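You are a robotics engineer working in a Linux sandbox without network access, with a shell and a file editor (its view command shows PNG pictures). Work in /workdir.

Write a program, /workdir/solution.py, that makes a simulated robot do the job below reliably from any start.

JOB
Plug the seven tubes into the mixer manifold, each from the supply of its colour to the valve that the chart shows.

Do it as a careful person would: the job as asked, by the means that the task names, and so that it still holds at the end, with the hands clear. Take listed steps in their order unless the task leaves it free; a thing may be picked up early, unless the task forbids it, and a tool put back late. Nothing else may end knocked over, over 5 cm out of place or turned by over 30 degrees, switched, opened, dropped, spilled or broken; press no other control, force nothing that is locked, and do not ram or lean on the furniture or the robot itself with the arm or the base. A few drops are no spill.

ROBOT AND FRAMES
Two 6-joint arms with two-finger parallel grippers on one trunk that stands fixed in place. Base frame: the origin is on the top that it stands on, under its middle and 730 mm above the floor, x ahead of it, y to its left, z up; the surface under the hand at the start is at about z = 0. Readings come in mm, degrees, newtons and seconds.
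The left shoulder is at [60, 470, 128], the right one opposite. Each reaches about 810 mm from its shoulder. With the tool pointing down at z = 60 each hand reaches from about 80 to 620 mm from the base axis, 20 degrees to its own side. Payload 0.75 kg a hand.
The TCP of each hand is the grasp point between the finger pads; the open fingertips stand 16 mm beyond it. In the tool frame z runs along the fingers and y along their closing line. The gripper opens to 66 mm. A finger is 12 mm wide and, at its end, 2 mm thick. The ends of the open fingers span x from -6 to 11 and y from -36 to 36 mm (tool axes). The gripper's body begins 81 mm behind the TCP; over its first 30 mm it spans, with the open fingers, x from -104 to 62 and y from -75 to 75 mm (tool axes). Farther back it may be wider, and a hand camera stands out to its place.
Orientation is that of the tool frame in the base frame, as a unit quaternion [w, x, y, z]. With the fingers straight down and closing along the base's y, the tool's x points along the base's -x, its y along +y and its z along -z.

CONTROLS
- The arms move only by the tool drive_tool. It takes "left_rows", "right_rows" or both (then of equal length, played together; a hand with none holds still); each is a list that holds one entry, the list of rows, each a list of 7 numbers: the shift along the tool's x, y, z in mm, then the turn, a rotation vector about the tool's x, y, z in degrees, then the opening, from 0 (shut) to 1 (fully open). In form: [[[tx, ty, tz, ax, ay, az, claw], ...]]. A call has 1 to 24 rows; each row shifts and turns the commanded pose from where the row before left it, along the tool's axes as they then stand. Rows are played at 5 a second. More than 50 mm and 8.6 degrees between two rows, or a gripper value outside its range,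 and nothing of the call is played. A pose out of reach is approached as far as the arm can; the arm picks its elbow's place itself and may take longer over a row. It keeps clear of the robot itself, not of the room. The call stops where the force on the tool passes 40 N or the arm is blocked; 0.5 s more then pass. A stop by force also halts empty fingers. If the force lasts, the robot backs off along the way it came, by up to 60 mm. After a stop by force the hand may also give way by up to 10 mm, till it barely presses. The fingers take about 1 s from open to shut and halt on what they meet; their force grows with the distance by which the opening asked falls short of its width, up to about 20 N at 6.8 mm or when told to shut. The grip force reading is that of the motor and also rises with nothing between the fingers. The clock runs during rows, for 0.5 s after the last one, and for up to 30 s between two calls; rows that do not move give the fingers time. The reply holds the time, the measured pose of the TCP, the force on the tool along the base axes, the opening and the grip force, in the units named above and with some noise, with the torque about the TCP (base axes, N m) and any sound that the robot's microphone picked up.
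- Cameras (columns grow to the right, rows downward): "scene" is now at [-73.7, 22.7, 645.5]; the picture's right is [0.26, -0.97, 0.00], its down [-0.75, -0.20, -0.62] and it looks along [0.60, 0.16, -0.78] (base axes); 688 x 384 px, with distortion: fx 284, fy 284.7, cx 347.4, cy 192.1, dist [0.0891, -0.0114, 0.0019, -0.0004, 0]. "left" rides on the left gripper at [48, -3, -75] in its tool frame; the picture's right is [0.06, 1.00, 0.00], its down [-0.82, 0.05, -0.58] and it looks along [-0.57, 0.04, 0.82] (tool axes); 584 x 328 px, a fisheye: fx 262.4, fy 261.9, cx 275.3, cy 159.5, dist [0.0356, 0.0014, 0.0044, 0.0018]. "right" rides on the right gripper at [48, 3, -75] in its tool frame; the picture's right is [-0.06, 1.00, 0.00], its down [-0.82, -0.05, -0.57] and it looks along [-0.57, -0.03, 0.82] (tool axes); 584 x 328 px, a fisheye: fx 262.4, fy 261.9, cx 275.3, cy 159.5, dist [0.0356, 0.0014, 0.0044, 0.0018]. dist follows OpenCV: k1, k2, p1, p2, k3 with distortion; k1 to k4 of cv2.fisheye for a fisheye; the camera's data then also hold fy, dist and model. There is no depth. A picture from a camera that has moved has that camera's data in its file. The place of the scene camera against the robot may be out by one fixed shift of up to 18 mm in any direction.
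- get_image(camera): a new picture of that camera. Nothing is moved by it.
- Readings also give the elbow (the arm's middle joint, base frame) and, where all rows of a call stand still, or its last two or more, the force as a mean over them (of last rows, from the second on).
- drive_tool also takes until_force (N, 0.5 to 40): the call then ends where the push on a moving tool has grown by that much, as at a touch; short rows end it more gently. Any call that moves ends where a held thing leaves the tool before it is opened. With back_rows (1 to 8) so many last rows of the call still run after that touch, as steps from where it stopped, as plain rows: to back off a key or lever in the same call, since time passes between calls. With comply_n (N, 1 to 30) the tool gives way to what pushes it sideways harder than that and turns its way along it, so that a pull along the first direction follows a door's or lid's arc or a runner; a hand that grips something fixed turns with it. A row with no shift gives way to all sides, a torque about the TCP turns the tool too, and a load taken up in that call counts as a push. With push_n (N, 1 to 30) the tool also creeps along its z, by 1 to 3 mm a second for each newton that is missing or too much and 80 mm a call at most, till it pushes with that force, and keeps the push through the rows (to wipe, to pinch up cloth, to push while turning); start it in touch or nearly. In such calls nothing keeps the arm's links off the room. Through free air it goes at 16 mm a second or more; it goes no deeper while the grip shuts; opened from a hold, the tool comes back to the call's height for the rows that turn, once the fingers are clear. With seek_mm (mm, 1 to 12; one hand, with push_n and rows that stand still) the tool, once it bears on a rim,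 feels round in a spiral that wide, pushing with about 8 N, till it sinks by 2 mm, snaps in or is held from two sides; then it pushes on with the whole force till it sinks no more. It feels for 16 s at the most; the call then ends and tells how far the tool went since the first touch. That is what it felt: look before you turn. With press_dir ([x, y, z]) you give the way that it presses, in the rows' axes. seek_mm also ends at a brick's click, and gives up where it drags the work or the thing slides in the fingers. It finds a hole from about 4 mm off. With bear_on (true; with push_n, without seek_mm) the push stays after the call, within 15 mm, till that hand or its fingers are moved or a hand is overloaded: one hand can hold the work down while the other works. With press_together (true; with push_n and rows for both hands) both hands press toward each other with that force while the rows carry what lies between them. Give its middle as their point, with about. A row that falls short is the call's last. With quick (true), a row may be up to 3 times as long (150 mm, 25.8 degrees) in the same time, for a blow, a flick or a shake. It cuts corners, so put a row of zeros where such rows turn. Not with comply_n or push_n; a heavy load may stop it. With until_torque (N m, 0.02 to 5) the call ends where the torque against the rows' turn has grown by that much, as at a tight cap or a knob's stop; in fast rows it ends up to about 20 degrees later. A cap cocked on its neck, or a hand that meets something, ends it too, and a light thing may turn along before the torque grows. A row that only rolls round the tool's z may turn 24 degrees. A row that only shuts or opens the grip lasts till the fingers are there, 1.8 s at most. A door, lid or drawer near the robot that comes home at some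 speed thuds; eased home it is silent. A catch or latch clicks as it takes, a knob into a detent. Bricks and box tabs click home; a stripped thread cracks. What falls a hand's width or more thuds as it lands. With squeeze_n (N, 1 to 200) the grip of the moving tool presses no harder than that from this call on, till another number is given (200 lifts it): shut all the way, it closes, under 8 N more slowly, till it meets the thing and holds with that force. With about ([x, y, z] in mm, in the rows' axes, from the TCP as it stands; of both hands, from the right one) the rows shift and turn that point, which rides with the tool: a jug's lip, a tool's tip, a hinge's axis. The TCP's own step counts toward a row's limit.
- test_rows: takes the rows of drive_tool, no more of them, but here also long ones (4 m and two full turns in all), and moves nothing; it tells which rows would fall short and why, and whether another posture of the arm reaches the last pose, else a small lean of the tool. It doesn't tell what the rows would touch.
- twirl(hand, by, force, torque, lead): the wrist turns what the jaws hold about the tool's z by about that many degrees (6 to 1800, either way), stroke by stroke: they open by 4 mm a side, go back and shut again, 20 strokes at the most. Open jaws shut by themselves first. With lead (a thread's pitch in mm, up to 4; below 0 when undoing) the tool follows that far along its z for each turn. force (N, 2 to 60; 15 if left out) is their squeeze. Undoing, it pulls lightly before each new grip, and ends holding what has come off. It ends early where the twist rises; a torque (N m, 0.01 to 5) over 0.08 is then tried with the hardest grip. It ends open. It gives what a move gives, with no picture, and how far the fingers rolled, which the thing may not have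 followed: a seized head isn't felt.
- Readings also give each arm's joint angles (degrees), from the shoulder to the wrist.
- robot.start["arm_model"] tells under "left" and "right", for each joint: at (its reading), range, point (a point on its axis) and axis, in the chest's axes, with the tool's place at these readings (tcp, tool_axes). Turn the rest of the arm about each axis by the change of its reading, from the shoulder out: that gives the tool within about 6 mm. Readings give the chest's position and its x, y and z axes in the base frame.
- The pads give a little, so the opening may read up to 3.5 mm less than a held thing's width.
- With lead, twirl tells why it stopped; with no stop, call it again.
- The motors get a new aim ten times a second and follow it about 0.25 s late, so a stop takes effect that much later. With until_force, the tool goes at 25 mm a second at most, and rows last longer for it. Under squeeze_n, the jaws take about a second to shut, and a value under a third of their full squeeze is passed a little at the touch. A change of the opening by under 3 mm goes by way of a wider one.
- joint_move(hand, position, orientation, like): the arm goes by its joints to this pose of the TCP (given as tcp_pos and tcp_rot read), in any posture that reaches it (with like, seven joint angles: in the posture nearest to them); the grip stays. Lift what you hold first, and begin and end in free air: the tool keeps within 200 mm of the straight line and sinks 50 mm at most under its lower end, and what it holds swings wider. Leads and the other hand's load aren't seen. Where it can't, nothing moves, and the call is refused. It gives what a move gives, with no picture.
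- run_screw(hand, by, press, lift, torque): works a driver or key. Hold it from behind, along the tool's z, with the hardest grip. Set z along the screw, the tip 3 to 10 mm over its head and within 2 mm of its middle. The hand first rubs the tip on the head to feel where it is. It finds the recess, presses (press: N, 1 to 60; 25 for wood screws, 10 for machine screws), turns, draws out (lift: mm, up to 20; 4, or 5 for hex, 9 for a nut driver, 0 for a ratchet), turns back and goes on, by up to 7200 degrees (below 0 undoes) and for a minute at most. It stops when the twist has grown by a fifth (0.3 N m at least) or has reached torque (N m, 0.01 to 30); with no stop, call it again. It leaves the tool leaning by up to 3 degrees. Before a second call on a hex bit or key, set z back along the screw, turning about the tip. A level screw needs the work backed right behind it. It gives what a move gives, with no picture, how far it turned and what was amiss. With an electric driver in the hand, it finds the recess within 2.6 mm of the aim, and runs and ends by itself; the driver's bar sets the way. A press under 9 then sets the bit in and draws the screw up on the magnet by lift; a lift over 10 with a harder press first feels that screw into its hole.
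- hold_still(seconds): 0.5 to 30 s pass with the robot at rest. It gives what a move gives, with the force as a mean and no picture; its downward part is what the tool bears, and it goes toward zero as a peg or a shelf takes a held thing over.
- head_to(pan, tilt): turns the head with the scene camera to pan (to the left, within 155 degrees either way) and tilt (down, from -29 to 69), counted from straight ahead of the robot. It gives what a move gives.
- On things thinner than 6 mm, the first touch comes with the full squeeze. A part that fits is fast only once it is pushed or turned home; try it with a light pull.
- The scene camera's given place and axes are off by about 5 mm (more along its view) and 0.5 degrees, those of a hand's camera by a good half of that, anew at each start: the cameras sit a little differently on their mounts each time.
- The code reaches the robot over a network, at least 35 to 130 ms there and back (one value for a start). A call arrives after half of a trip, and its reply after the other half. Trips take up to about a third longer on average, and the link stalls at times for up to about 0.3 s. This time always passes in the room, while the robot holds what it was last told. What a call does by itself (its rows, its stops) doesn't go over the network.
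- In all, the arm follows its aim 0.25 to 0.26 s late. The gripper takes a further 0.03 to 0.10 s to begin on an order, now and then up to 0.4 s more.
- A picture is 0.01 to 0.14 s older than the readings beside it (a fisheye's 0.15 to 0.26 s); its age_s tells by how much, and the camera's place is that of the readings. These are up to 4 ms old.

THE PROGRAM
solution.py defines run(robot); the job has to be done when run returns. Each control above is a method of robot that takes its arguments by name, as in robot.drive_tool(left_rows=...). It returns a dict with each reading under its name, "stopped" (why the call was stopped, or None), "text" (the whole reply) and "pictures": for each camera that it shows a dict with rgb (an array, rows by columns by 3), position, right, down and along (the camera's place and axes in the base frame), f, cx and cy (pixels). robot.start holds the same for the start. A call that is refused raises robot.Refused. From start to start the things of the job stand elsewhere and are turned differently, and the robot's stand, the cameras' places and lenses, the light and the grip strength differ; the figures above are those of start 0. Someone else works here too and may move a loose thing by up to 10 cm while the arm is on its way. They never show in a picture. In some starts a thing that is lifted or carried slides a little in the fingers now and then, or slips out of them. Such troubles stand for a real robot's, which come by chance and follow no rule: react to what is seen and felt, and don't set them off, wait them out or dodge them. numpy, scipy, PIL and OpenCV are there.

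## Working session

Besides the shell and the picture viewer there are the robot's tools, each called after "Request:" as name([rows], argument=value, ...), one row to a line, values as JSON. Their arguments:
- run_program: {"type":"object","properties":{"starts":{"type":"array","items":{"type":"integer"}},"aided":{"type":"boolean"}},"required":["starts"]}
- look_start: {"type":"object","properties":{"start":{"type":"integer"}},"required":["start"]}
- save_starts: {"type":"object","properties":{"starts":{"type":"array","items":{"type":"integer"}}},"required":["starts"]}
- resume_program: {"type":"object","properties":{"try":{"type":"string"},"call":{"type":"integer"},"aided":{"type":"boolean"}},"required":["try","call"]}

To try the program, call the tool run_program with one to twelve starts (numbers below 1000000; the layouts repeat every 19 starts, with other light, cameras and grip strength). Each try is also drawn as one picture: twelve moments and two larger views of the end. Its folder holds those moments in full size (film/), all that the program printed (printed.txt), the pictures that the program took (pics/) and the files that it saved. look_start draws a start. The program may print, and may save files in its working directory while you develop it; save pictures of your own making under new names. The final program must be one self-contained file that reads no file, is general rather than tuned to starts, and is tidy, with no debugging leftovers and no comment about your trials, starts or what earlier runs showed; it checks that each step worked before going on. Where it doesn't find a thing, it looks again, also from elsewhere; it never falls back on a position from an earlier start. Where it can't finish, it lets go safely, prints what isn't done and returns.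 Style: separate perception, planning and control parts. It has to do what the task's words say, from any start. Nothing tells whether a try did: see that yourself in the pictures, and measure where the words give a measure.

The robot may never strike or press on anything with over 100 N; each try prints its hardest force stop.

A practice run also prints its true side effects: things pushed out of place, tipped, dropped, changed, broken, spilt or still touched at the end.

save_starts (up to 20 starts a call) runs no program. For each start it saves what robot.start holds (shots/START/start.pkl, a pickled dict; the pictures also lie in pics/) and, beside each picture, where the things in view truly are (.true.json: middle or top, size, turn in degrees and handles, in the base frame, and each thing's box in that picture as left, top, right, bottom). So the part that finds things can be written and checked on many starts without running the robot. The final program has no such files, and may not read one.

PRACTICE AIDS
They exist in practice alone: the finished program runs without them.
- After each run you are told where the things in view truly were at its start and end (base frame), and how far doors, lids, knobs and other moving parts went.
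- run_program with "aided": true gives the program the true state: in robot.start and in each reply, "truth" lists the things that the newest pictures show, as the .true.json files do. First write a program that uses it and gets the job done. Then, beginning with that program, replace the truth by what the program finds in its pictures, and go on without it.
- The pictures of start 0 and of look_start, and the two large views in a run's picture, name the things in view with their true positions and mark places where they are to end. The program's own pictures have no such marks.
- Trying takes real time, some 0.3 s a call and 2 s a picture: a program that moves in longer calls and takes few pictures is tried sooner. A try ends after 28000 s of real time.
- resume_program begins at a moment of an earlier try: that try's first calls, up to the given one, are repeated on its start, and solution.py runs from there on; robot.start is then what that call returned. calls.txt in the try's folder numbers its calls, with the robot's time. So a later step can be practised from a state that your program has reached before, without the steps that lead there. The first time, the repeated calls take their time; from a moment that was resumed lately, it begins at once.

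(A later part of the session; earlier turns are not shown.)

```bash
cd /workdir && cat src/60_job.py
```

```text
class Job:
    def __init__(self, robot):
        self.robot, self.room = robot, Room()
        self.left, self.right = (Arm(robot, side, self.room) for side in ("left", "right"))
        self.scene_fix = Pose(np.zeros(3), np.eye(3))
        self.bounds, self.setbacks = None, 0

    # ---- Getting to know the bench ----

    def park(self, arm):
        rest = Pose(np.array([280.0, 480, 330] if arm is self.left else [190.0, -330, 300]), upright_axes(180))
        if length(arm.goal.p - rest.p) < 15:
            return
        if self.room.chart is None:
            arm.move(Pose(np.array([arm.goal.p[0], max(arm.goal.p[1], rest.p[1]), rest.p[2]]), arm.goal.R), rest)
        else:
            arm.travel(rest)

    def scene(self):
        view = View(self.robot.get_image(camera="scene")["pictures"]["scene"])
        view.pose = self.scene_fix * view.pose
        return view

    def prepare(self):
        room = self.room
        self.park(self.right)
        self.park(self.left)
        for pan, tilt in ((20, 53), (10, 48), (32, 48), (-10, 53)):
            self.robot.head_to(pan=pan, tilt=tilt)
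            self.robot.hold_still(seconds=0.5)
            view = self.scene()
            manifold, chart = find_manifold(view), read_chart(view)
            if manifold and chart:
                break
        else:
            raise Setback("the manifold and its chart were not found")
        room.supplies, room.valves = name_colours(ring_colours(view, manifold)[SUPPLY]), chart[1]
        room.manifold, room.chart = Pose(level(manifold.p, MANIFOLD_HEIGHT), manifold.R), chart[0]
        self.calibrate_arms()
        R = turn(Z, bearing(room.manifold.R[:, 0]) - bearing(manifold.R[:, 0]))
        self.scene_fix = Pose(room.manifold.p - R @ manifold.p, R)
        view.pose = self.scene_fix * view.pose
        room.chart, room.home = (read_chart(view) or chart)[0], room.manifold.p

    def calibrate_arms(self):
        arms = self.left, self.right
        turns = waist_offsets([arm.model.shoulder for arm in arms], [self.calibrate_left(), self.calibrate_right()])
        for arm, angle in zip(arms, turns):
            arm.correct(arm.offsets + arm.model.sense * angle * np.eye(6)[0])
        self.room.manifold = self.room.manifold.swung(self.left.model.shoulder, turns[0])

    def calibrate_left(self):
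        front, side = (grip_axes(-Z, heading(angle), 42) for angle in (180, 90))
        views = [((-60, 0, 150), upright_axes(180)), ((0, -60, 110), upright_axes(-100)), ((36, 90, 70), side),
                 ((36, -40, 60), side), ((10, 0, 100), upright_axes(20)), ((-36, -90, 60), front),
                 ((-36, 90, 60), front)]
        return self.calibrate(self.left, [Pose(self.room.manifold.p + p, R) for p, R in views], known=False)

    def calibrate_right(self):
        middle = self.room.manifold.p
        views = [((-40, -170, 250), -90), ((-20, -190, 170), -30), ((-110, -170, 160), -135),
                 ((-30, -170, 170), 180), ((-60, -130, 150), 140), ((-30, -190, 130), -90)]
        tools = [view_pose(self.right.mount, middle + eye, middle - 60 * Y, heading(top)) for eye, top in views]
        return self.calibrate(self.right, tools, known=True)

    def calibrate(self, arm, tools, known):
        """Finds where the arm truly is from how its camera sees the manifold; returns the manifold's pose."""
        room, mount, first, sightings = self.room, arm.mount, self.room.manifold, []
        if not known:
            first = Pose(first.p, turn(Z, bearing(first.R[:, 0])))
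        for tool in tools:
            if arm.model.margin(tool) < 0:
                continue
            arm.travel(tool)
            view = arm.look()
            seen = track_manifold(view, room.manifold, room.supplies, (), 21 if len(sightings) > 2 else 45)
            if seen:
                sightings.append((arm.model.joints(arm.reported), seen.inverse() * view.pose))
                offsets, arm.mount, manifold, misfits = calibrate(arm.model, mount, sightings, first, known)
                arm.correct(offsets)
                room.manifold = first if known else manifold
        if len(sightings) < 4 or np.median(misfits) > 2:
            raise Setback(f"the {arm.side} arm could not be measured against the manifold")
        self.park(arm)
        return manifold

    def sight_manifold(self, view, reach=6):
        room = self.room
        seen = track_manifold(view, room.manifold, room.supplies, room.plugged, reach)
        if seen:
            room.manifold = seen
        elif shifted_manifold(self.scene(), room.manifold):
            raise Setback("the manifold is not where it was")

    def overview(self):
        """A scene picture; if it shows that the manifold has moved, the left hand looks where to."""
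        view = self.scene()
        moved = shifted_manifold(view, self.room.manifold)
        if moved is None:
            return view
        self.relocate(moved)
        return self.scene()

    def relocate(self, guess):
        self.room.move_manifold(guess)
        for view in self.look_at(self.left, guess.p, 240, [0]):
            self.sight_manifold(view, reach=21)
        self.park(self.left)

    def survey(self):
        """Finds the loose tubes in the scene picture."""
        room = self.room
        self.park(self.left)
        self.park(self.right)
        view = self.overview()
        found = [find_tube(view, colour, room.manifold, room.chart)
                 for colour in COLOURS if colour not in room.plugged.values()]
        tubes = {tube.colour: tube for tube in found if tube}
        room.courses.update({colour: tube.points for colour, tube in tubes.items()})
        if self.bounds is None:
            points = np.vstack(list(room.courses.values()))[:, :2]
            self.bounds = points.min(0) - 30, points.max(0) + 30
        return tubes

    def search(self, colour):
        """Looks with the hands for a tube that the scene picture does not show."""
        room = self.room
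        for place in room.manifold([(0, 260, 0), (-180, 0, 0), (0, -260, 0)]):
            arm = self.nearer_arm(place)
            views = self.look_at(arm, place, 300, [0, 180], lead=40)
            self.park(arm)
            for view in views:
                if tube := find_tube(view, colour, room.manifold, room.chart):
                    return tube
        raise Setback(f"the {colour} tube was not found")

    def nearer_arm(self, point):
        return min(self.left, self.right, key=lambda arm: length(arm.model.shoulder - point))

    def look_at(self, arm, target, height, tops, lead=0.0):
        """Two views of target side by side; each setback in a row brings another point of view."""
        views, arm.opening = [], 66.0
        aside = 12 * min(self.setbacks, 4) * heading(140 * self.setbacks)
        for tool in plan_views(self.room, arm, target + aside, height, tops, lead):
            arm.travel(tool)
            views.append(arm.look())
        return views

    def look_along(self, arm, frame):
        self.park(self.right if arm is self.left else self.left)
        return self.look_at(arm, frame.p, 260, bearing(frame.R[:, 0]) + np.array([0, 180]), lead=40)

    # ---- Laying a tube out ----

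    def clear_manifold(self):
        """Takes away the loose tubes that lie on the manifold or under it."""
        for _ in range(12):
            tubes = self.survey()
            overlaps = {colour: tube.seen[self.room.footprint_distance(tube.points) < 2.5]
                        for colour, tube in tubes.items()}
            in_the_way = [colour for colour in tubes if len(overlaps[colour])]
            if not in_the_way:
                return
            self.attempt(self.shift, max(in_the_way, key=lambda colour: overlaps[colour].sum()), tubes)

    def lay_out(self, colour):
        """Brings the tube to the table in front of the manifold; returns its frame there."""
        for _ in range(6):
            tubes = self.survey()
            if colour not in tubes:
                tubes[colour] = self.search(colour)
            if lies_at(tubes[colour], plan_stage(self.room, colour)):
                return tubes[colour].frame
            if place := self.shift(colour, tubes, aside=False):
                return place
        raise Setback(f"the {colour} tube could not be freed")

    def shift(self, colour, tubes, aside=True):
        """Lays the tube out, and returns that place, or aside; a tube that is not free is only freed."""
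        room, tube = self.room, tubes[colour]
        arm = self.nearer_arm(tube.frame.p)
        views = self.look_along(arm, tube.frame)
        close = [other for other in tubes.values() if length(other.points[:, None] - tube.points).min() < 70]
        traced = {other.colour: trace_tube(views, other.colour, other.frame, room.manifold, room.chart) for other in close}
        tube = traced[colour]
        if tube is None:
            raise Setback(f"the {colour} tube is not where it was")
        room.courses.update({name: other.points for name, other in traced.items() if other})
        on_top = [name for name, other in traced.items() if other and name != colour and lies_on(other, tube)]
        if on_top:
            self.shift(on_top[0], {name: tubes[name] for name in tubes if name != colour})
        elif len(room.pinned_points(tube)):
            self.unpin(tube)
        elif aside:
            self.carry(arm, tube, plan_aside(room, tube, self.bounds))
        else:
            return self.carry(arm, tube, plan_stage(room, colour))
        return None

    def carry(self, arm, tube, place):
        (grip, up, over, release), overhang = plan_carry(self.room, arm.model, tube, place)
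        with self.gripping(arm, TUBE_OPENING + 10) as way:
            self.take_tube(arm, tube, grip, TUBE_OPENING)
            way += [grip, up]
            arm.move(up, step=15)
            arm.travel(over, drooping_balls(grip, overhang), step=20)
            arm.move(release, step=12)
            if arm.width < 2:
                raise Setback(f"the {tube.colour} tube slipped out of the fingers")
            self.room.courses[tube.colour] = (release * grip.inverse())(tube.points)
        return place

    def unpin(self, tube):
        """Frees a tube from under the manifold; pulling it against that weight would kink it."""
        under = self.room.pinned_points(tube)
        end, side = np.sign(under[:, :2].mean(0))
        depth = MANIFOLD_HALF[1] - (side * under[:, 1]).min()
        if depth < 20 and np.ptp(under[:, 0]) < 1.5 * MANIFOLD_HALF[0]:
            self.slide_off(-25 * end, side, depth + 13)
        elif side < 0:
            self.swing_out(tube)
        else:
            raise Setback(f"the {tube.colour} tube lies too far under the manifold")

    def swing_out(self, tube):
        lever, grip, out = plan_swing(self.room, self.left.model, tube)
        self.park(self.right)
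        with self.gripping(self.left, PLUG_OPENING):
            self.take_tube(self.left, tube, grip, PLUG_OPENING)
            with self.levered_up(self.right, lever, -1):
                self.left.move(out, step=5)

    def slide_off(self, lever, side, distance):
        """Lets one end of the manifold ride on a fingertip, which slides along the table."""
        room, arm = self.room, self.left if side > 0 else self.right
        inward = -side * unit(level(room.manifold.R[:, 1]))
        distance = min(distance, 45 - (room.manifold.p - room.home) @ inward)
        if distance < 5:
            raise Setback("the manifold cannot be moved any farther")
        self.stand_clear()
        with self.levered_up(arm, lever, side):
            start, gone, force = arm.goal, 0.0, 6
            while gone < distance and force < 30:
                arm.follow([start.shifted((gone + 4) * inward)], force=force * inward + 7 * Z)
                before, gone = gone, (arm.pose(LOWER_TIP) - start(LOWER_TIP)) @ inward
                force += 2 * (gone < before + 2)
            room.move_manifold(room.manifold.shifted(gone * inward))
        self.relocate(shifted_manifold(self.scene(), room.manifold) or room.manifold)

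    @contextlib.contextmanager
    def levered_up(self, arm, x, side):
        """Raises one end of the manifold by twisting a fingertip that stands on the table under it."""
        lever = plan_lever(self.room, arm.model, x, side)
        inward, twist = unit(level(lever.R[:, 2])), Pose(np.zeros(3), np.eye(3)).swung(LOWER_TIP - 5 * X, 40)
        ready = lever.shifted(4 * Z - 14 * inward)
        arm.opening = 66.0
        arm.travel(ready.backed(40))
        arm.approach(ready, step=5)
        arm.lower_to_touch(8)
        try:
            arm.move(arm.goal.shifted(14 * inward), step=2, force=4 * inward)
            arm.move(arm.goal * twist, step=4, force=4 * inward)
            yield
            arm.move(arm.goal * twist.inverse(), step=4)
        finally:
            arm.move(arm.goal.shifted(-40 * inward), arm.goal.shifted(40 * Z - 50 * inward), step=4)
        self.park(arm)

    def take_tube(self, arm, tube, grip, opening):
        arm.opening = opening
        arm.travel(grip.backed(50))
        if not still_there(arm.look(), tube, grip(FINGERTIP)):
            raise Setback(f"the {tube.colour} tube has moved")
        arm.approach(grip.backed(18), step=12)
        arm.approach(grip.shifted(1.5 * Z), step=5)
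        arm.lower_to_touch(4)
        if not 2 < arm.grip(1.0) < opening - 11:
            raise Setback(f"the fingers missed the {tube.colour} tube")
        self.room.courses.pop(tube.colour, None)

    @contextlib.contextmanager
    def gripping(self, arm, opening):
        """Ends with the hand open and drawn back; after a setback its load first goes back its way."""
        way = []
        try:
            yield way
        except Setback:
            if way and arm.width > 2:
                reached = np.argmin([length(pose.p - arm.goal.p) for pose in way])
                with contextlib.suppress(Setback):
                    arm.move(*(pose.shifted(8 * Z) for pose in way[reached::-1]), step=15)
            raise
        finally:
            arm.grip(opening)
            arm.move(arm.goal.backed(50), step=12)

    # ---- Plugging ----

    def plug_supply(self, colour):
        arm, room = self.left, self.room
        place = self.lay_out(colour)
        views = self.look_along(arm, place)
        tube = trace_tube(views, colour, place, room.manifold, room.chart)
        if tube is None:
            raise Setback(f"the {colour} tube is not where it was laid")
        room.courses[colour] = tube.points
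        plug = self.hover(colour, views, find_lying_plug(views, tube), Z, TABLE_GRIP)
        socket = room.socket_of(colour, SUPPLY)
        with self.gripping(arm, PLUG_OPENING) as way:
            held = self.take_plug(colour, plug, TABLE_GRIP)
            seat = room.seat(socket)
            side = plan_side(room, arm.model, colour, seat, held, range(45, 95, 5))
            way += [arm.goal, *plan_raise(arm.model, held, arm.goal * held, seat, side)]
            arm.follow(way)
            self.insert(colour, held, socket, side)
        room.courses[colour] = bent_tube(seat, Pose(level(seat.p, 45) - 165 * X, plug_axes(-X - Z)))

    def plug_valve(self, colour):
        arm, room = self.left, self.room
        supply, socket = room.seat(room.socket_of(colour, SUPPLY)), room.socket_of(colour, VALVE)
        views, plug = self.find_free_plug(colour, supply)
        side = plan_hanging_grip(room, arm.model, colour, plug, supply)
        if side is None:
            raise Setback(f"the free {colour} plug is out of reach")
        plug = self.hover(colour, views, plug, side, AIR_GRIP)
        with self.gripping(arm, PLUG_OPENING) as way:
            held = self.take_plug(colour, plug, AIR_GRIP)
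            seat = room.seat(socket)
            side = plan_side(room, arm.model, colour, seat, held, (180, 170, 190, 200, 210, 220))
            way += [arm.goal, *plan_arch(arm.model, held, arm.goal * held, supply, seat, side)]
            arm.follow(way)
            self.insert(colour, held, socket, side)
        room.courses[colour] = bent_tube(supply, seat)

    def find_free_plug(self, colour, supply):
        """Follows a tube from its supply as seen from afar; returns close views of its plug, and its pose."""
        arm, room = self.left, self.room
        tops = np.array([-40, 0, 40])
        views = [self.overview(), *self.look_at(arm, level(supply.p - 80 * X, 70), 260, tops)]
        course = trace_standing_tube(views, colour, supply, room.solid_distance)
        if course is None:
            raise Setback(f"the {colour} tube was not seen at its supply")
        room.courses[colour] = course
        views = self.look_at(arm, course[-1], 190, bearing(supply.p - course[-1]) + tops)
        plug = find_hanging_plug(views, colour, course, room.solid_distance)
        if plug is None:
            raise Setback(f"the free {colour} plug was not found")
        room.courses[colour] = bent_tube(supply, plug)
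        return views, plug

    def hover(self, colour, views, plug, side, grip):
        """Goes near a plug and returns its pose as seen from there, with x toward the hand."""
        arm = self.left
        tool = grip_in_reach(arm.model, Pose(plug.p, plug_axes(plug.R[:, 2], side)), grip)
        arm.opening = PLUG_OPENING + 10
        arm.travel(tool.backed(70))
        arm.move(tool.backed(40), rest=1)
        view = arm.look()
        plug, _ = fit_plug(views + [view], colour, [plug], (1.5, 1.5, 1.5, 4, 4, 12))
        if plug_scores([view], colour, plug.p[None], plug.R[None], gap=1.0)[0] < 0.35:
            raise Setback(f"the {colour} plug has moved")
        return Pose(plug.p, plug_axes(plug.R[:, 2], side))

    def take_plug(self, colour, plug, grip):
        """Returns the plug's pose in the tool frame."""
        arm, tool = self.left, grip_in_reach(self.left.model, plug, grip)
        arm.opening = PLUG_OPENING
        arm.approach(tool.backed(10), step=8)
        arm.approach(tool, step=4)
        if not 11 < arm.grip(0.0) < 17:
            raise Setback(f"the fingers missed the {colour} plug")
        held = arm.pose.inverse() * plug
        held = self.see_held(colour, Pose(held.p * [1, 0, 1], plug_axes(held.R[:, 2] * [1, 0, 1], -X)), [arm.look()])
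        if abs(held.p[0]) > 5:
            raise Setback(f"the {colour} plug sits badly in the fingers")
        return held

    def see_held(self, colour, held, views):
        if self.left.width < 11:
            raise Setback(f"the {colour} plug slipped out of the fingers")
        return find_held_plug([view.riding(self.left.mount) for view in views], colour, held)[0]

    def insert(self, colour, held, socket, side):
        """Aims the held plug at the socket by eye, feels that it enters, and presses it home."""
        arm, room = self.left, self.room

        def tool_at(height, aside=0.0):
            seat = room.seat(socket)
            pin = seat.R[:, 2]
            middle = seat.p - (height + PIN_TIP - BODY_HALF) * pin + aside * heading(side)
            return Pose(middle, plug_axes(pin, heading(side))) * held.inverse()

        def tip_height():
            return room.manifold.local((arm.pose * held)(PIN_TIP * Z))[2]

        def look():
            view = arm.look()
            self.sight_manifold(view)
            return self.see_held(colour, held, [view])

        def enter(aside):
            tip = held(PIN_TIP * Z)
            for height in (10, 6, 4, 3, 2.5):
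                arm.approach(tool_at(height, aside), 3.1, tip)
                if height < 5 and length(level(arm.error(tip))) < 0.6:
                    break
            arm.approach(tool_at(-5, aside), 2.5, tip)

        def clicks_in(aside):
            for force in (2, 4, 6, 9, 12, 14, 16, 18, 20, 22):
                if tip_height() > -5.5 and arm.read("contact_force")[2] > 8.5:
                    return False
                if "snap" in arm.follow([tool_at(max(tip_height() - 3, -15), aside)], force=-force * Z):
                    return True
            return False

        arm.move(arm.goal)
        held = look()
        for aside in (0, 0, 2, -2, 0):
            arm.approach(tool_at(16), step=8)
            held = look()
            enter(aside)
            if clicks_in(aside):
                room.plugged[socket] = colour
                arm.move(arm.pose)
                return
            arm.move(tool_at(25), step=5)
        raise Setback(f"the {colour} plug did not click in")

    # ---- The whole job ----

    def connect(self, colour):
        room = self.room
        for row, step in ((SUPPLY, self.plug_supply), (VALVE, self.plug_valve)):
            for _ in range(5):
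                if room.socket_of(colour, row) in room.plugged:
                    break
                self.attempt(step, colour)
            if room.socket_of(colour, row) not in room.plugged:
                return

    def attempt(self, step, *arguments):
        try:
            step(*arguments)
            self.setbacks = 0
        except (Setback, self.robot.Refused) as setback:
            self.setbacks += 1
            print(f"Setback: {setback}.")
            self.stand_clear()

    def stand_clear(self):
        for arm in sorted((self.left, self.right), key=lambda arm: abs(arm.goal.p[1] - 100)):
            with contextlib.suppress(Setback, self.robot.Refused):
                self.park(arm)

    def inspect(self):
        """Counts as open again each socket whose hole can be seen."""
        room = self.room
        views = [self.overview(), *self.look_at(self.left, room.manifold(-70 * X), 250, [0])]
        contrasts = np.max([hole_contrasts(view, room.manifold) for view in views], axis=0)
        room.plugged = {socket: colour for socket, colour in room.plugged.items() if contrasts[socket] < 0.5}

    def open_ends(self):
        room = self.room
        return [f"{colour} {name}" for colour in COLOURS for row, name in ((SUPPLY, "supply"), (VALVE, "valve"))
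                if not room.plugged or room.socket_of(colour, row) not in room.plugged]

    def work(self):
        self.prepare()
        for _ in range(3):
            self.attempt(self.clear_manifold)
            for colour in self.room.supplies[::-1]:
                self.connect(colour)
            self.attempt(self.inspect)
            if not self.open_ends():
                break


def run(robot):
    job = Job(robot)
    job.attempt(job.work)
    job.stand_clear()
    open_ends = job.open_ends()
    print(f"Not done: {', '.join(open_ends)}." if open_ends else "All seven tubes are plugged in as the chart shows.")
```

```bash
cd /workdir && cat src/13_tubes.py src/32_room.py src/50_arm.py
```

```text
# ---- Loose tubes ----

@dataclass
class Tube:
    """Points every 2 mm from plug to plug, and how well each was seen."""
    colour: str
    points: np.ndarray
    seen: np.ndarray

    def direction(self, i):
        return unit(self.points[min(i + 7, len(self.points) - 1)] - self.points[max(i - 7, 0)])

    @property
    def frame(self):
        a, b = self.points[[0, -1]]
        return Pose(level(self.points.mean(0)), turn(Z, bearing(b - a)))


def straightest_run(points, weights):
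    """The frame of the tube-long strip that holds the most of these table points."""
    best, frame = 0.0, None
    for angle in range(-90, 90, 3):
        R = turn(Z, angle)
        local = (points @ R)[:, :2]
        corner = local.min(0) - 12
        cells = np.round((local - corner) / 4).astype(int)
        found = np.zeros(cells.max(0) + 4)
        np.maximum.at(found, tuple(cells.T), weights)
        found = ndimage.maximum_filter1d(found, 5, axis=1) + 0.2 * found
        runs = ndimage.uniform_filter1d(found, 65, axis=0, mode="constant")
        if runs.max() > best:
            middle = corner + 4 * np.array(np.unravel_index(runs.argmax(), runs.shape))
            best, frame = runs.max(), Pose(R @ np.append(middle, 0), R)
    return frame


def tube_tint(view, colour, manifold, chart):
    """The colour's picture without what is printed on the chart and the manifold."""
    def rectangle(pose, xs, ys):
        corners = [(xs[i], ys[j], 0) for i, j in ((0, 0), (0, 1), (1, 1), (1, 0), (0, 0))]
        return pose(np.concatenate([np.linspace(a, b, 12) for a, b in zip(corners, corners[1:])]))

    margin = 4 if view.fisheye else 14
    outlines = [rectangle(chart, (8 - margin, CHART_LENGTH), np.add(CHART_SIDES, (-margin, margin)))]
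    outlines += list(manifold(SOCKETS[SUPPLY, :, None] + (RING_RADIUS + margin / 2) * heading(np.arange(0, 360, 30))))
    if colour == "white":
        outlines.append(rectangle(manifold, *np.outer(MANIFOLD_HALF + margin, (-1, 1))))
    tint = view.tints[colour].copy()
    for outline in outlines:
        cv2.fillPoly(tint, [np.clip(view.project(outline), -1e4, 1e4).astype(np.int32)], 0)
    return blur(tint, 1.5 if view.fisheye else 0.5)


def agreed_tint(views, tints, points):
    """The least tint that the views show at each point; a point that some cannot see counts less."""
    seen = np.array([view.sees(points) for view in views])
    values = np.array([view.at(tint, points) for view, tint in zip(views, tints)])
    return np.where(seen, values, 1).min(0) * np.sqrt(seen.mean(0))


def trace_tube(views, colour, frame, manifold, chart):
    """Follows a tube near the x axis of frame; two views or more also give its height."""
    heights = np.arange(3, 52, 2.0) if len(views) > 1 else [5.0]
    cells = frame(np.stack(np.meshgrid(np.arange(-200, 201, 2.0), np.arange(-45, 46, 1.0), heights,
                                       indexing="ij"), -1))
    evidence = partial(agreed_tint, views, [tube_tint(view, colour, manifold, chart) for view in views])

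    # The best smooth path through the cells, by dynamic programming.
    gains = evidence(cells) - 0.002 * cells[..., 2]
    bend = -np.hypot(*np.meshgrid([0.1, 0, 0.1], [0.06, 0, 0.06]))
    for i in range(1, len(gains)):
        gains[i] += ndimage.grey_dilation(gains[i - 1], structure=bend, mode="nearest")
    places = np.stack(np.indices(gains.shape[1:]), -1)
    path, cost = [], 0
    for gain, slab in zip(gains[::-1], cells[::-1]):
        place = np.unravel_index((gain - cost).argmax(), gain.shape)
        path.append(slab[place])
        jump = np.abs(places - place)
        cost = length(jump * [0.06, 0.1]) + 1e3 * (jump.max(-1) > 1)
    path = ndimage.gaussian_filter1d(np.array(path[::-1]), 3, axis=0, mode="nearest")
    along = np.append(0, np.cumsum(length(np.diff(path, axis=0))))
    path = np.column_stack([np.interp(np.arange(0, along[-1], 2.0), along, c) for c in path.T])

    # The tube is the stretch of that path that has a plug's width at both ends.
    seen = evidence(path)
    broad = np.minimum(*(evidence(path + side * frame.R[:, 1]) for side in (-4.5, 4.5)))
    count = int(PLUG_SPACING / 2)
    total = np.append(0, np.cumsum(np.minimum(seen, 0.5)))
    plugs = ndimage.uniform_filter1d(broad, 11)
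    first = max(range(6, len(path) - count - 7),
                key=lambda i: total[i + count + 6] - total[i - 5] + 8 * (plugs[i] + plugs[i + count]))
    part = slice(first, first + count + 1)
    return Tube(colour, path[part], seen[part]) if np.mean(seen[part] > 0.2) > 0.2 else None


def find_tube(view, colour, manifold, chart):
    grid = level_grid((-20, 780), (-420, 630), 5.0, 2.0).reshape(-1, 3)
    tint = view.at(tube_tint(view, colour, manifold, chart) * view.clear, grid)
    marked = tint > 0.15
    if marked.sum() < 30:
        return None
    return trace_tube([view], colour, straightest_run(grid[marked], tint[marked]), manifold, chart)


def still_there(view, tube, spot):
    """Whether a close picture shows the tube near spot where it was traced."""
    distances = length(level(tube.points - spot))
    close = distances < min(35, 8 + distances[[0, -1]].min())
    points = tube.points[close & view.sees(tube.points) & (tube.seen > 0.1)]
    tint = cv2.dilate(view.tints[tube.colour], np.ones((11, 11)))
    return np.sum(view.at(tint, points) > 0.25) > 0.5 * len(points)


def box_distance(points, low, high):
    beyond = np.maximum(np.asarray(low) - points, points - np.asarray(high))
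    return length(np.maximum(beyond, 0)) + np.minimum(beyond.max(-1), 0)


def hand_balls(width):
    """Balls (x, y, z, radius in the tool frame) that fill the hand."""
    finger = np.array([(-0.5, 1, 15, 2), (5.5, 1, 15, 2), (2.5, 2, 6, 5), (2.5, 5, -4, 8), (3, 9, -18, 11),
                       (8, 14, -42, 17), (0, 22, -72, 21)]) + [0, width / 2, 0, 0]
    body = [(0, -28, -98, 30), (0, 28, -98, 30), (50, 0, -80, 16), (-82, 0, -108, 29), (-45, 0, -115, 24),
            (0, 0, -145, 36), (0, 0, -200, 42)]
    return np.vstack([finger, finger * [1, -1, 1, 1], body])


def tube_balls(points):
    """Balls along a tube, from pin to pin."""
    ends = [points[i] + np.outer([5, 10, 16, 22], unit(points[i] - points[j])) for i, j in ((0, 5), (-1, -6))]
    points = np.vstack([points, *ends])
    in_plug = length(points[:, None] - [end[0] for end in ends]).min(1) < 14
    return np.column_stack([points, np.where(in_plug, BODY_RADIUS, TUBE_RADIUS)])


def drooping_balls(grip, overhang):
    """Balls in the tool frame along a tube that hangs from the fingers to both sides."""
    reach = np.linspace(-overhang, overhang, 13)[:, None]
    return np.insert(0.85 * (reach * unit(level(grip.R[:, 0])) - np.abs(reach) * Z) @ grip.R, 3, 10, axis=1)


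def bent_tube(first, second):
    """The likely course of a tube between two plug poses."""
    t = np.linspace(0, 1, 100)[:, None]
    a, b = first(SLEEVE_END * Z), second(SLEEVE_END * Z)
    for handle in range(30, 160, 4):
        c, d = a - handle * first.R[:, 2], b - handle * second.R[:, 2]
        curve = (1 - t) ** 3 * a + 3 * t * (1 - t) * ((1 - t) * c + t * d) + t ** 3 * b
        if length(np.diff(curve, axis=0)).sum() > PLUG_SPACING + 2 * SLEEVE_END:
            break
    return np.vstack([np.linspace(first.p, a, 10), curve, np.linspace(b, second.p, 10)])


class Room:
    """What is known of the bench: the fixtures, and where each tube lies or is plugged."""

    LIMITS = np.array([(-60, -470, -1e3), (BACK_WALL, SIDE_WALL, 1e3)])

    def __init__(self):
        self.manifold = self.home = self.chart = None
        self.supplies, self.valves = [], []
        self.courses = {}
        self.plugged = {}

    def socket_of(self, colour, row):
        return row, (self.supplies, self.valves)[row].index(colour)

    def seat(self, socket):
        """The pose of a plug that is home in the socket."""
        return self.manifold * Pose(SOCKETS[socket] + BODY_HALF * Z, plug_axes(-Z, X))

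    def move_manifold(self, pose):
        shift, self.manifold = pose * self.manifold.inverse(), pose
        self.courses.update({colour: shift(self.courses[colour]) for colour in self.plugged.values()})

    def footprint_distance(self, points):
        return box_distance(self.manifold.local(points)[:, :2], -MANIFOLD_HALF, MANIFOLD_HALF)

    def pinned_points(self, tube):
        """The tube's points under the manifold, in the manifold's frame."""
        under = (self.footprint_distance(tube.points) < 2.5) & (tube.points[:, 2] < 12)
        return self.manifold.local(tube.points[under])

    def solid_distance(self, points):
        half = np.append(MANIFOLD_HALF, 0)
        distances = [
            -box_distance(points, *self.LIMITS),
            box_distance(self.manifold.local(points), -half - 80 * Z, half),
            box_distance(self.chart.local(points), (-100, CHART_SIDES[0], -200), (CHART_LENGTH, CHART_SIDES[1], 5)),
            length(points[..., :2]) - 50,
            box_distance(np.abs(points), (0, 365, -50), (165, 575, 80))]
        return np.min(distances, axis=0)

    def tube_distance(self, points, skip=()):
        balls = [tube_balls(course) for colour, course in self.courses.items() if colour not in skip]
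        if not balls:
            return np.full(np.shape(points)[:-1], 1e3)
        balls = np.vstack(balls)
        distance, nearest = cKDTree(balls[:, :3]).query(points)
        return distance - balls[nearest, 3]

    def clearances(self, tools, balls, skip=()):
        """For each tool pose, the distance of the hand's balls from solid things and from tubes."""
        centres, radii = np.array([tool(balls[:, :3]) for tool in tools]), balls[:, 3]
        above = np.where(radii > 15, centres[..., 2], 1e3)
        return ((np.minimum(self.solid_distance(centres), above) - radii).min(1),
                (self.tube_distance(centres, skip) - radii).min(1))


def direct_path(model, start, goal, step=30.0):
    """Poses that swing evenly round the shoulder, with the wrist's joints turning evenly too."""
    q0, q1 = model.joints(start), model.joints(goal)
    ends = np.array([start.p, goal.p]) - level(model.shoulder)
    polar = np.column_stack([length(level(ends)), bearing(ends), ends[:, 2]])
    count = int(max(length(goal.p - start.p) / step, np.abs(q1 - q0).max() / 12)) + 1
    while True:
        path = [Pose(level(model.shoulder + radius * heading(angle), z), model.pose(q).R)
                for (radius, angle, z), q in zip(np.linspace(*polar, count + 1), np.linspace(q0, q1, count + 1))]
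        swing = max(length(turn_vector(a.R.T @ b.R)) for a, b in zip(path, path[1:])) / min(7.5, step / 2)
        if swing <= 1:
            return path[1:]
        count = int(count * swing) + 1


def path_through(model, stops, step=30.0):
    legs = [(a, b) for a, b in zip(stops, stops[1:]) if not (np.allclose(a.p, b.p) and np.allclose(a.R, b.R))]
    return [pose for a, b in legs for pose in direct_path(model, a, b, step)] or stops[-1:]


def detours(room, model, start, goal):
    """Lists of stops between two poses, from the shortest way to the widest."""
    def upright(pose):
        out = level(pose.p - model.shoulder)
        return Pose(pose.p + max(320 - length(out), 0) * unit(out), turn_onto(pose.R[:, 2], -Z) @ pose.R)

    outer = max(room.manifold.local([start.p, goal.p])[:, 1], key=abs)
    corner = room.manifold(np.append((MANIFOLD_HALF + 70) * [-1, np.sign(outer)], 0))
    lifted = [[Pose(level(end.p, max(end.p[2], top)), end.R) for end in (start, goal)] for top in range(20, 330, 50)]
    yield from lifted
    for a, b in lifted:
        across = direct_path(model, a, b)
        middle = across[len(across) // 2]
        inward = 70 * unit(level(room.manifold(-150 * X) - middle.p))
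        yield from ([a, Pose(level(corner, max(a.p[2], b.p[2])), middle.R), b], [a, upright(middle), b], [a], [b],
                    [a, a.shifted(inward), b.shifted(inward), b], [upright(a), b], [a, upright(b)],
                    [upright(a), upright(b)])


def plan_route(room, model, start, goal, balls, step):
    """The first path that keeps the hand clear, or else the one that comes nearest to it."""
    need = np.minimum(np.min(room.clearances([start, goal], balls), axis=0) - 3, 25)
    least = min(model.margin(start) - 2, 0)
    routes = []
    for stops in detours(room, model, start, goal):
        if min(map(model.margin, stops)) < least:
            continue
        path = path_through(model, [start, *stops, goal], step)
        places = np.array([pose.p for pose in path])
        wanted = np.min([need[i] + 0.15 * length(places - end.p) for i, end in enumerate((start, goal))], axis=0)
        clearances = room.clearances(path, balls)
        if clearances[0].min() < min(*need, 0) - 10 or min(map(model.margin, path)) < least:
            continue
        solid, loose = clearances - np.minimum(wanted, 25)
        slack = min(solid.min(), 0.5 * loose.min())
        if slack >= 0:
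            return path
        routes.append((slack, path))
    if not routes:
        raise Setback("the arm has no free way")
    return max(routes, key=lambda route: route[0] - 0.03 * len(route[1]))[1]


# ======================================================================================
# Control
# ======================================================================================

class Arm:
    """Drives one arm to true poses, making up for its joints' offsets, sag and friction."""

    # Degrees by which a joint's command must lead: for weight, for friction, and for each N m.
    SAG = np.array([0.0, -0.5, 0.0, 0.3, 0.0, -0.1])
    PLAY = np.array([0.08, 0.7, 0.45, 0.2, 0.3, 0.15])
    GIVE = np.array([0.55, 0.2, 0.26, 0.7, 0.7, 0.0])

    def __init__(self, robot, side, room):
        self.robot, self.side, self.room = robot, side, room
        self.model = Kinematics(robot.start, side)
        self.reading = robot.start
        self.offsets, self.sense, self.trim = np.zeros(6), np.zeros(6), np.zeros(3)
        self.aim = self.goal = self.reported
        self.opening = min(self.width, 66.0)
        self.mount = self.reported.inverse() * View(self.picture()).pose

    def read(self, name):
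        return np.array(self.reading[f"{self.side}_{name}"], float)

    @property
    def reported(self):
        return Pose(self.read("tcp_pos"), Rotation.from_quat(np.roll(self.read("tcp_rot"), -1)).as_matrix())

    @property
    def pose(self):
        return self.model.pose(self.model.joints(self.reported) + self.offsets)

    @property
    def width(self):
        return float(self.read("width"))

    def correct(self, offsets):
        self.goal = self.model.pose(self.model.joints(self.goal) + offsets - self.offsets)
        self.offsets = offsets

    def picture(self):
        return self.robot.get_image(camera=self.side)["pictures"][self.side]

    def look(self):
        view = View(self.picture())
        view.pose = self.pose * self.mount
        view.hide_fingers(self.pose, self.width)
        return view

    def play(self, aims):
        """Commands these poses, one a row; returns what was heard meanwhile."""
        steps = [self.aim]
        for aim in aims:
            last = steps[-1]
            swing = turn_vector(last.R.T @ aim.R)
            count = int(max(length(aim.p - last.p) / 48, length(swing) / 8.4)) + 1
            steps += [Pose(last.p + t * (aim.p - last.p), last.R @ turn_by(t * swing))
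                      for t in np.arange(1, count + 1) / count]
        heard = []
        for first in range(0, len(steps) - 1, 24):
            part = steps[first:first + 25]
            rows = [[*a.local(b.p).round(6).tolist(), *turn_vector(a.R.T @ b.R).round(6).tolist(), self.opening / 66.0]
                    for a, b in zip(part, part[1:])]
            self.reading = self.robot.drive_tool(**{f"{self.side}_rows": [rows]})
            self.aim = part[-1]
            heard += re.findall(r"heard: (.*)", self.reading["text"])
            if self.reading["stopped"] or "out of reach" in self.reading["text"]:
                why = self.reading["stopped"] or "out of reach"
                self.restart()
                raise Setback(f"the {self.side} arm fell short: {why}")
        return " ".join(heard)

    def restart(self):
        """After a move that fell short, commands count from where the tool has got to."""
        self.aim, self.goal, self.trim = self.reported, self.pose, np.zeros(3)
        place, axes, joints = (self.read(name).tolist() for name in ("tcp_pos", "tcp_rot", "joint angles"))
        with contextlib.suppress(self.robot.Refused):
            self.reading = self.robot.joint_move(hand=self.side, position=place, orientation=axes, like=joints)

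    def follow(self, path, rest=0, force=None):
        aims, before = [], self.model.joints(self.goal.shifted(self.trim))
        for pose in path:
            q = self.model.joints(pose.shifted(self.trim))
            self.sense = np.clip(self.sense + (q - before) / 0.05, -1, 1)
            command = q - self.offsets + self.SAG + self.PLAY * self.sense
            if force is not None:
                command += self.GIVE * self.model.torques(q, force)
            aims.append(self.model.pose(np.clip(command, *(self.model.limits + [1, -1]).T)))
            before = q
        self.goal = path[-1]
        return self.play(aims + aims[-1:] * rest)

    def move(self, *stops, step=30.0, rest=0, force=None):
        return self.follow(path_through(self.model, [self.goal, *stops], step), rest, force)

    def travel(self, goal, load=(), step=30.0):
        """Goes to goal by a free way; load is the balls of what the hand carries."""
        self.trim = np.zeros(3)
        balls = np.vstack([hand_balls(max(self.width, self.opening)), *load])
        self.follow(plan_route(self.room, self.model, self.goal, goal, balls, step), rest=1)

    def error(self, point=(0, 0, 0)):
        return self.pose(point) - self.goal(point)

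    def approach(self, goal, step, point=(0, 0, 0)):
        """Moves on from free air, making up for how far this point of the tool is off now."""
        error = 0.8 * self.error(point)
        self.trim, self.goal = self.trim - error, self.goal.shifted(error)
        return self.move(goal, step=step)

    def lower_to_touch(self, most):
        for _ in range(2 * most):
            if self.read("contact_force")[2] < 5:
                self.move(self.goal.shifted(-0.5 * Z))

    def grip(self, opening):
        self.opening = opening
        self.play([self.aim] * 2)
        return self.width
```

```bash
cd /workdir && cat dev/lib.py dev/t26.py dev/sum.sh dev/b4.sh dev/build.sh dev/dbg.py dev/x1.py; ls tries 2>/dev/null | tail -14; ls
```

```text
import glob,pickle,sys,os,json
for _f in sorted(glob.glob('/workdir/src/*.py')): exec(compile(open(_f).read(),_f,'exec'))
sys.path.append('/workdir/dev')
from mont import mont
np.set_printoptions(precision=2,suppress=True,linewidth=200)
def shot(s): return pickle.load(open(f'/workdir/shots/{s}/start.pkl','rb'))
def up(rgb,k): return cv2.resize(np.ascontiguousarray(rgb[:,:,::-1]),None,fx=k,fy=k,interpolation=cv2.INTER_CUBIC)
def dots(im,uv,k,col=(255,0,255),r=1,off=(0,0)):
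    for u in uv.reshape(-1,2):
        if np.all(np.abs(u)<5000): cv2.circle(im,tuple(int(v) for v in np.round((u-off+.5)*k-.5)),r,col,-1)
def rays(v,uv):
    uv=np.asarray(uv,float).reshape(-1,1,2); K=np.array([[v.focal[0],0,v.centre[0]],[0,v.focal[1],v.centre[1]],[0,0,1]])
    n=(cv2.fisheye.undistortPoints(uv,K,v.dist[:4]) if v.fisheye else cv2.undistortPoints(uv,K,v.dist)).reshape(-1,2)
    return unit(np.c_[n,np.ones(len(n))])@v.pose.R.T
def tcp(r,side='left'): return Pose(np.array(r[side+'_tcp_pos'],float),Rotation.from_quat(np.roll(r[side+'_tcp_rot'],-1)).as_matrix())
def calviews(s):
    """calibrated views of run 010"""
    K,x,N=pickle.load(open('/workdir/dev/sol.pkl','rb'))[s]; M=pickle.load(open('/workdir/dev/cal.pkl','rb'))[s][0]
    Mt=Pose(M.p+[x[0],x[1],x[15]],turn_by([x[16],x[17],x[2]])@M.R)
    L=pickle.load(open(f'/workdir/runs/010_start{s}/log.pkl','rb')); V=[]
    for tag,r,p in L[1:]:
        v=View(p['pictures']['left']); T=K.pose(K.joints(tcp(r))+x[3:9]); v.pose=T*Pose(x[9:12],turn_by(x[12:15]))*N; v.hide_fingers(T,66); v.truth=p.get('truth'); V.append(v)
    sc=View(L[0][2]['pictures']['scene']); F=find_manifold(sc); sc.pose.p+=Mt.p-F.p; sc.truth=L[0][2].get('truth')
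    return Mt,sc,V
class Log:
    def __init__(s,run):
        s.dir=sorted(glob.glob(f'/workdir/runs/{run}'))[-1]; s.d=pickle.load(open(s.dir+'/log.pkl','rb')); s.name=os.path.basename(s.dir)
    def view(s,i):
        d=s.d['views'][i]; v=View.__new__(View); v.rgb=cv2.imdecode(d['png'],1); v.pose=Pose(*d['pose']); v.id=i
        for k in('focal','centre','dist','fisheye','truth','n','where','width'): setattr(v,k,d[k])
        v.clear=np.pad(np.ones(np.array(v.rgb.shape[:2])-4,np.float32),2)
        if d['tool']: v.tool=Pose(*d['tool']); v.hide_fingers(v.tool,d['width'])
        return v
    def un(s,x):
        if isinstance(x,tuple):
            if x[0]=='view':
                v=s.view(x[1]); v.pose=Pose(x[2],x[3]); return v.riding(v.pose) if x[4] else v
            if x[0]=='room':
                r=Room(); vars(r).update(s.un(x[1])); return r
            return Pose(*x[1:]) if x[0]=='pose' else Tube(*x[1:])
        if isinstance(x,list): return [s.un(y) for y in x]
        if isinstance(x,dict): return {k:s.un(y) for k,y in x.items()}
        return x
    def calls(s,name,colour=None,ns=None):
        for nm,n,a,r in s.d['calls']:
            if nm==name and (colour is None or a[1]==colour) and (ns is None or n in ns): yield n,s.un(a),s.un(r)
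def draw_plug(v,plug,half=45,k=3,col=(255,0,255),others=()):
    c=np.round(v.project(plug.p)).astype(int); im=up(cv2.getRectSubPix(v.rgb,(2*half+1,2*half+1),tuple(map(float,c))),k)
    for pl,cc in [(plug,col)]+[(o,(255,255,0)) for o in others]:
        p,al,f1,f2,_,sh=PLUG_EDGES[:6]; e=pl.local(v.pose.p)-p; f=((e*f1).sum(1)>0).astype(int)+((e*f2).sum(1)>0); m=(f==1)|((f==2)&(sh>0))
        dots(im,v.project(pl(p[m])),k,cc,1,c-half)
    return im

def draw_held(v,plug,half=40,k=4):
    c=np.round(v.project(plug.p)).astype(int); im=up(cv2.getRectSubPix(v.rgb,(2*half+1,2*half+1),tuple(map(float,c))),k)
    dots(im,v.project(plug(HELD_EDGES[0])),k,(255,255,0),1,c-half); return im
def rooms():
    for s,(a,b,c,d) in pickle.load(open('/workdir/dev/rooms.pkl','rb')).items():
        r=Room(); r.manifold=Pose(a,b); r.chart=Pose(c,d); r.supplies=COLOURS; r.valves=['white','green','brown','yellow','blue','red','orange']; yield s,r
exec(open('/workdir/dev/lib.py').read())
ims=[];lab=[]
L=Log('042_start160')
for n,a,r in list(L.calls('trace_standing_tube','blue'))[::2]:
    for v in a[0]:
        im=v.rgb[:,:,::-1].copy(); dots(im,v.project(r[::4]),1); ims.append(im[:300,40:540]); lab.append(str(n))
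mont(ims,3,'/workdir/v/a.png',lab)
#!/bin/bash
# one line per run, then its setbacks
n=$(ls /workdir/runs | tail -1 | cut -c1-3)
for d in /workdir/runs/${2:-$n}_start${1:-*}; do p=$d/printed.txt
echo "== $(basename $d) snaps $(grep -c snap $p) az $(grep -o 'az [0-9]* dist [0-9]* z [0-9]*' $p | awk '{printf "%s/%s ",$2,$6}') $(grep -o '^.* real [0-9]*' $p)"
grep -e SETBACK -e Error -e 'heard: [^s]' $p | tr -s ' ' | tr -d "'" | sed 's/SETBACK //;s/(the readings.*measured one//;s/the left arm fell short: //;s/connect, attempt, //' | cut -c1-190 | head -${N:-8}; done
cd /workdir; bash dev/build.sh dev/dbg.py dev/x1.py dev/x4.py; sed -i 's/for _ in range(12):/for _ in range(%s):/' solution.py; sed -i "s/range(%s)/range(${1:-4})/" solution.py
#!/bin/bash
# build.sh [extra files...] : src + extras -> solution.py
cd /workdir; cat src/*.py "$@" > solution.py; python3 -m py_compile solution.py && wc -l solution.py


# ---- development only ----
import pickle, time, traceback, functools
np.set_printoptions(precision=1, suppress=True, linewidth=200)
DBG = dict(views=[], moves=[], calls=[], truth=[], t=0)
def _wrap(owner, name, after):
    f = owner[name] if isinstance(owner, dict) else getattr(owner, name)
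    def g(*a, **k):
        r = f(*a, **k); after(r, *a, **k); return r
    if isinstance(owner, dict): owner[name] = g
    else: setattr(owner, name, g)
class Tap:
    def __init__(s, robot): s.r = robot; s.start = robot.start; s.Refused = robot.Refused; s.n = 0
    def __getattr__(s, name):
        def g(**k):
            r = getattr(s.r, name)(**k); s.n += 1; DBG['n'] = s.n
            DBG['truth'] = r.get('truth', []); DBG['t'] = r.get('time', DBG['t'])
            for l in r['text'].split('\n'):
                if l.startswith('heard'): say(l)
            return r
        return g
def say(*a): print('[%d %.0f]' % (DBG.get('n', 0), DBG['t']), *a)
def _view(v, owner):
    v.id = len(DBG['views']); arm = isinstance(owner, Arm)
    DBG['views'].append(dict(png=cv2.imencode('.png', v.rgb)[1], pose=(v.pose.p, v.pose.R), focal=v.focal, centre=v.centre, dist=v.dist, fisheye=v.fisheye,
        tool=(owner.pose.p, owner.pose.R) if arm else None, width=owner.width if arm else None, truth=DBG['truth'], n=DBG['n'], where=[f.name for f in traceback.extract_stack() if f.name not in ('g', '_view')][-3:]))
def _plain(x):
    if isinstance(x, View): return ('view', x.id, x.pose.p, x.pose.R, bool(x.clear.all()))
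    if isinstance(x, Pose): return ('pose', x.p, x.R)
    if isinstance(x, Tube): return ('tube', x.colour, x.points, x.seen)
    if isinstance(x, Room): return ('room', _plain(vars(x)))
    if isinstance(x, (list, tuple)): return [_plain(y) for y in x]
    if isinstance(x, dict): return {k: _plain(y) for k, y in x.items()}
    return None if callable(x) or isinstance(x, Kinematics) else x
def _true(colour, plug):
    P = [t for t in DBG['truth'] if t['name'] == colour + ' plug']
    if not P or plug is None: return ''
    t = min(P, key=lambda t: length(t['centre'] - plug.p))
    return 'err %s tilt %.0f/%s' % (plug(3 * Z) - t['centre'], angle_between(plug.R[:, 2], -Z), t.get('tilt'))
def _rec(name, show=None):
    def after(r, *a, **k):
        DBG['calls'].append((name, DBG['n'], _plain(a), _plain(r)))
        m = show and show(r, *a)
        if m is not None and m is not False: say(name, m)
    if name in globals(): _wrap(globals(), name, after)
def _ids(vs): return [v.id for v in vs]
_wrap(Arm, 'look', _view); _wrap(Job, 'scene', _view)
def _move(r, arm, aims):
    DBG['moves'].append((arm.side, DBG['n'], arm.model.joints(arm.aim), arm.model.joints(arm.reported), arm.model.joints(arm.goal) - arm.offsets, arm.sense.copy(), arm.trim.copy(),
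                         arm.read('contact_force'), arm.read('ft_torque'), arm.width, arm.pose.p - arm.goal.p))
    if VERBOSE and any(f.name in VERBOSE for f in traceback.extract_stack()): say('  ', arm.side[0], arm.goal.p, 'err', arm.pose.p - arm.goal.p, 'F', arm.read('contact_force'), 'w', arm.width, 'o', np.array(arm.reading[('left' if arm.side=='right' else 'right')+'_contact_force']))
_wrap(Arm, 'play', _move)
_rec('fit_plug', lambda r, v, c, *a: not v[0].clear.all() and not any(f.name == 'find_hanging_plug' for f in traceback.extract_stack()) and '%s %s %s pin %s score %.2f %s' % (_ids(v), c, r[0].p, r[0].R[:, 2] * 10, r[1], '' if v[0].clear.all() else _true(c, r[0])))
_rec('find_held_plug', lambda r, v, c, g: '%s %s %s slant %.1f score %.2f %s' % (_ids(v), c, r[0].p, angle_between(r[0].R[:, 2], Z), r[1], _true(c, DBG['job'].left.pose * r[0])))
_rec('find_hanging_plug', lambda r, v, c, s, *a: r and 'az %.0f dist %.0f z %.0f off %s %s %s' % (bearing(r.p - s[0]) % 360, length(level(r.p - s[0])), r.p[2], r.p - s[-1], _ids(v), _true(c, r)))
_rec('trace_standing_tube')
_rec('track_manifold', lambda r, v, g, *a: (v.id, r and '%s %s' % (r.p - g.p, turn_vector(r.R @ g.R.T))))
_rec('trace_tube')
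_rec('lies_on', lambda r, a, b: (a.colour, b.colour, bool(r)))
_rec('plan_carry', lambda r, room, m, t, p: r and '%s grip %s z %s release %s over %d' % (t.colour, r[0][0].p, r[0][0].R[:, 2] * 10, r[0][3].p, r[1]))
_wrap(globals(), 'calibrate', lambda r, m, mt, s, *a: len(s) > 4 and say('cal', r[0], r[1].p, r[2].p, r[3]))
VERBOSE = False
def debugged(body):
    def run(robot):
        t0 = time.time()
        try:
            body(Tap(robot))
        except Exception as e:
            say([(f.name, f.lineno) for f in traceback.extract_tb(e.__traceback__) if f.name != 'g'][2:], repr(e))
        finally:
            DBG.pop('job', None); pickle.dump(DBG, open('log.pkl', 'wb'))
        say('real', time.time() - t0); print(' ' * 3000)
    return run
VERBOSE=()
_rec('plan_swing', lambda r, room, m, t: '%s lever %s grip %s out %s' % (t.colour, r[0], r[1].p, r[2].p))
_rec('plan_lever', lambda r, room, m, x, s: '%s %s M %s %s' % (x, s, room.manifold.p, turn_vector(room.manifold.R)))
_wrap(Room,'pinned_points',lambda r,room,t: len(r) and say('pinned',t.colour,r[0],r[-1]))
_init=Setback.__init__
def _si(s,*a):
    _init(s,*a); say('SETBACK',[f.name for f in traceback.extract_stack() if f.name not in('g','_si')][-4:],*a, DBG['job'].left.read('joint angles') if 'job' in DBG else '')
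Setback.__init__=_si
_wrap(Job,'__init__',lambda r,job,*a: DBG.update(job=job))
_rec('hole_contrasts', lambda r,*a: round(float(r.max()),2))
_run=run
@debugged
def run(robot):
    _run(robot); DBG['job'].scene()
__pycache__
dev
keep
pics
runs
shots
solution.py
src
start0
v
```

```bash
cd /workdir && ls runs | tail -13; for s in 8 27 122 141 160 179 198; do d=runs/042_start$s; [ -d $d ] && { echo == $s; grep -e pinned -e plan_swing -e plan_lever -e SETBACK $d/printed.txt | uniq | cut -c1-170 | head -14; }; done; cat dev/vv.py
```

```text
041_start956
042_start103
042_start122
042_start141
042_start160
042_start179
042_start198
042_start24
042_start36
042_start37
042_start40
042_start71
042_start90
== 122
[40 85] pinned green [-75.8 -76.9 -29.2] [ 75.3 -74.9 -25.1]
[40 85] plan_swing green lever 62.0 grip [225.7 113.3  17. ] out [267.1 -19.6  29. ]
[47 94] plan_lever 62.0 -1 M [339.1 188.6  34.7] [-1.   0.1 -2.4]
[73 151] pinned green [   7.7 -140.6  -34.3] [ 65.3 -83.1 -24.3]
[73 151] plan_swing green lever -50.0 grip [434.9 136.3  30. ] out [428.9  37.7  43.8]
[87 169] plan_lever -50.0 -1 M [339.1 188.6  34.7] [-1.   0.1 -2.4]
[120 234] pinned green [ -76.2 -130.1  -34.2] [  35.7 -141.2  -34.2]
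[120 234] plan_swing green lever 62.0 grip [222.9  70.   17. ] out [235.3 105.1  29. ]
== 141
[40 83] pinned green [-74.9 -77.4 -28.1] [ 69.6 -75.1 -25.4]
[40 83] plan_swing green lever 62.0 grip [228.8 112.7  19.2] out [270.6 -19.   31.2]
[53 96] plan_lever 62.0 -1 M [340.6 188.9  35.2] [-1.1  0.1 -2.2]
[79 151] pinned green [  18.2 -141.5  -30.8] [ 71.4 -94.5 -25.5]
[79 151] plan_swing green lever -50.0 grip [440.8 116.1  26.1] out [435.5  29.   39.6]
[93 169] plan_lever -50.0 -1 M [340.6 188.9  35.2] [-1.1  0.1 -2.2]
== 160
[40 84] pinned green [-74.7 -77.3 -28.8] [ 69.8 -75.3 -24.7]
[40 84] plan_swing green lever 62.0 grip [227.2 112.3  17. ] out [268.8 -20.5  29. ]
[48 93] plan_lever 62.0 -1 M [339.2 187.1  35.1] [-1.1  0.1 -2.6]
[76 149] pinned green [  16.7 -140.6  -34.8] [ 69.9 -84.4 -25.2]
[76 149] plan_swing green lever -50.0 grip [436.1 129.7  29.1] out [429.8  32.4  43. ]
[90 167] plan_lever -50.0 -1 M [339.2 187.1  35.1] [-1.1  0.1 -2.6]
[119 228] pinned green [ -10.9 -141.5  -34.8] [  43.3 -141.2  -33.6]
[121 236] plan_lever -25.0 -1.0 M [339.2 187.1  35.1] [-1.1  0.1 -2.6]
[332 570] SETBACK ['connect', 'attempt', 'plug_valve', 'find_free_plug'] the free blue plug was not found [  56.5   -0.9    0.    75.9    4.5   88.7 -150.6]
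[343 593] SETBACK ['connect', 'attempt', 'plug_valve', 'find_free_plug'] the free blue plug was not found [  51.7   -0.7    0.    70.4    7.    94.2 -156.8]
== 179
[40 85] pinned green [-75.3 -78.  -28. ] [ 69.4 -76.1 -23.7]
[40 85] plan_swing green lever 62.0 grip [229.1 113.7  17. ] out [271.9 -18.5  29. ]
[48 94] plan_lever 62.0 -1 M [340.9 189.9  34. ] [-1.   0.2 -2.2]
[75 150] pinned green [  20.1 -141.4  -33.5] [ 75.9 -93.3 -30.4]
[75 150] plan_swing green lever -50.0 grip [441.7 118.5  23. ] out [438.3  27.9  36.6]
[89 169] plan_lever -50.0 -1 M [340.9 189.9  34. ] [-1.   0.2 -2.2]
== 198
[40 85] pinned green [-76.4 -77.5 -28.2] [ 72.5 -75.4 -24.3]
[40 85] plan_swing green lever 62.0 grip [227.2 113.6  17. ] out [269.4 -19.2  29. ]
[51 96] plan_lever 62.0 -1 M [339.8 189.2  34.5] [-1.   0.1 -2.3]
[77 152] pinned green [  21.  -141.4  -34. ] [ 75.1 -97.1 -33. ]
[77 152] plan_swing green lever -50.0 grip [444.  114.6  17. ] out [440.6  27.7  30.5]
[90 169] plan_lever -50.0 -1 M [339.8 189.2  34.5] [-1.   0.1 -2.3]
exec(open('/workdir/dev/lib.py').read())
ims=[];lab=[]
for a in sys.argv[2:]:
    r,ids=a.split(':'); L=Log(r)
    for i in map(int,ids.split(',')):
        v=L.view(i); im=v.rgb[:,:,::-1]
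        im=im[:300,40:540] if v.fisheye else cv2.resize(im[90:270,190:490],(500,300),interpolation=cv2.INTER_CUBIC)
        ims.append(im.copy()); lab.append(f'{r[4:]} {i} n{v.n} {v.where[-2]}')
mont(ims,int(sys.argv[1]),'/workdir/v/a.png',lab)
```

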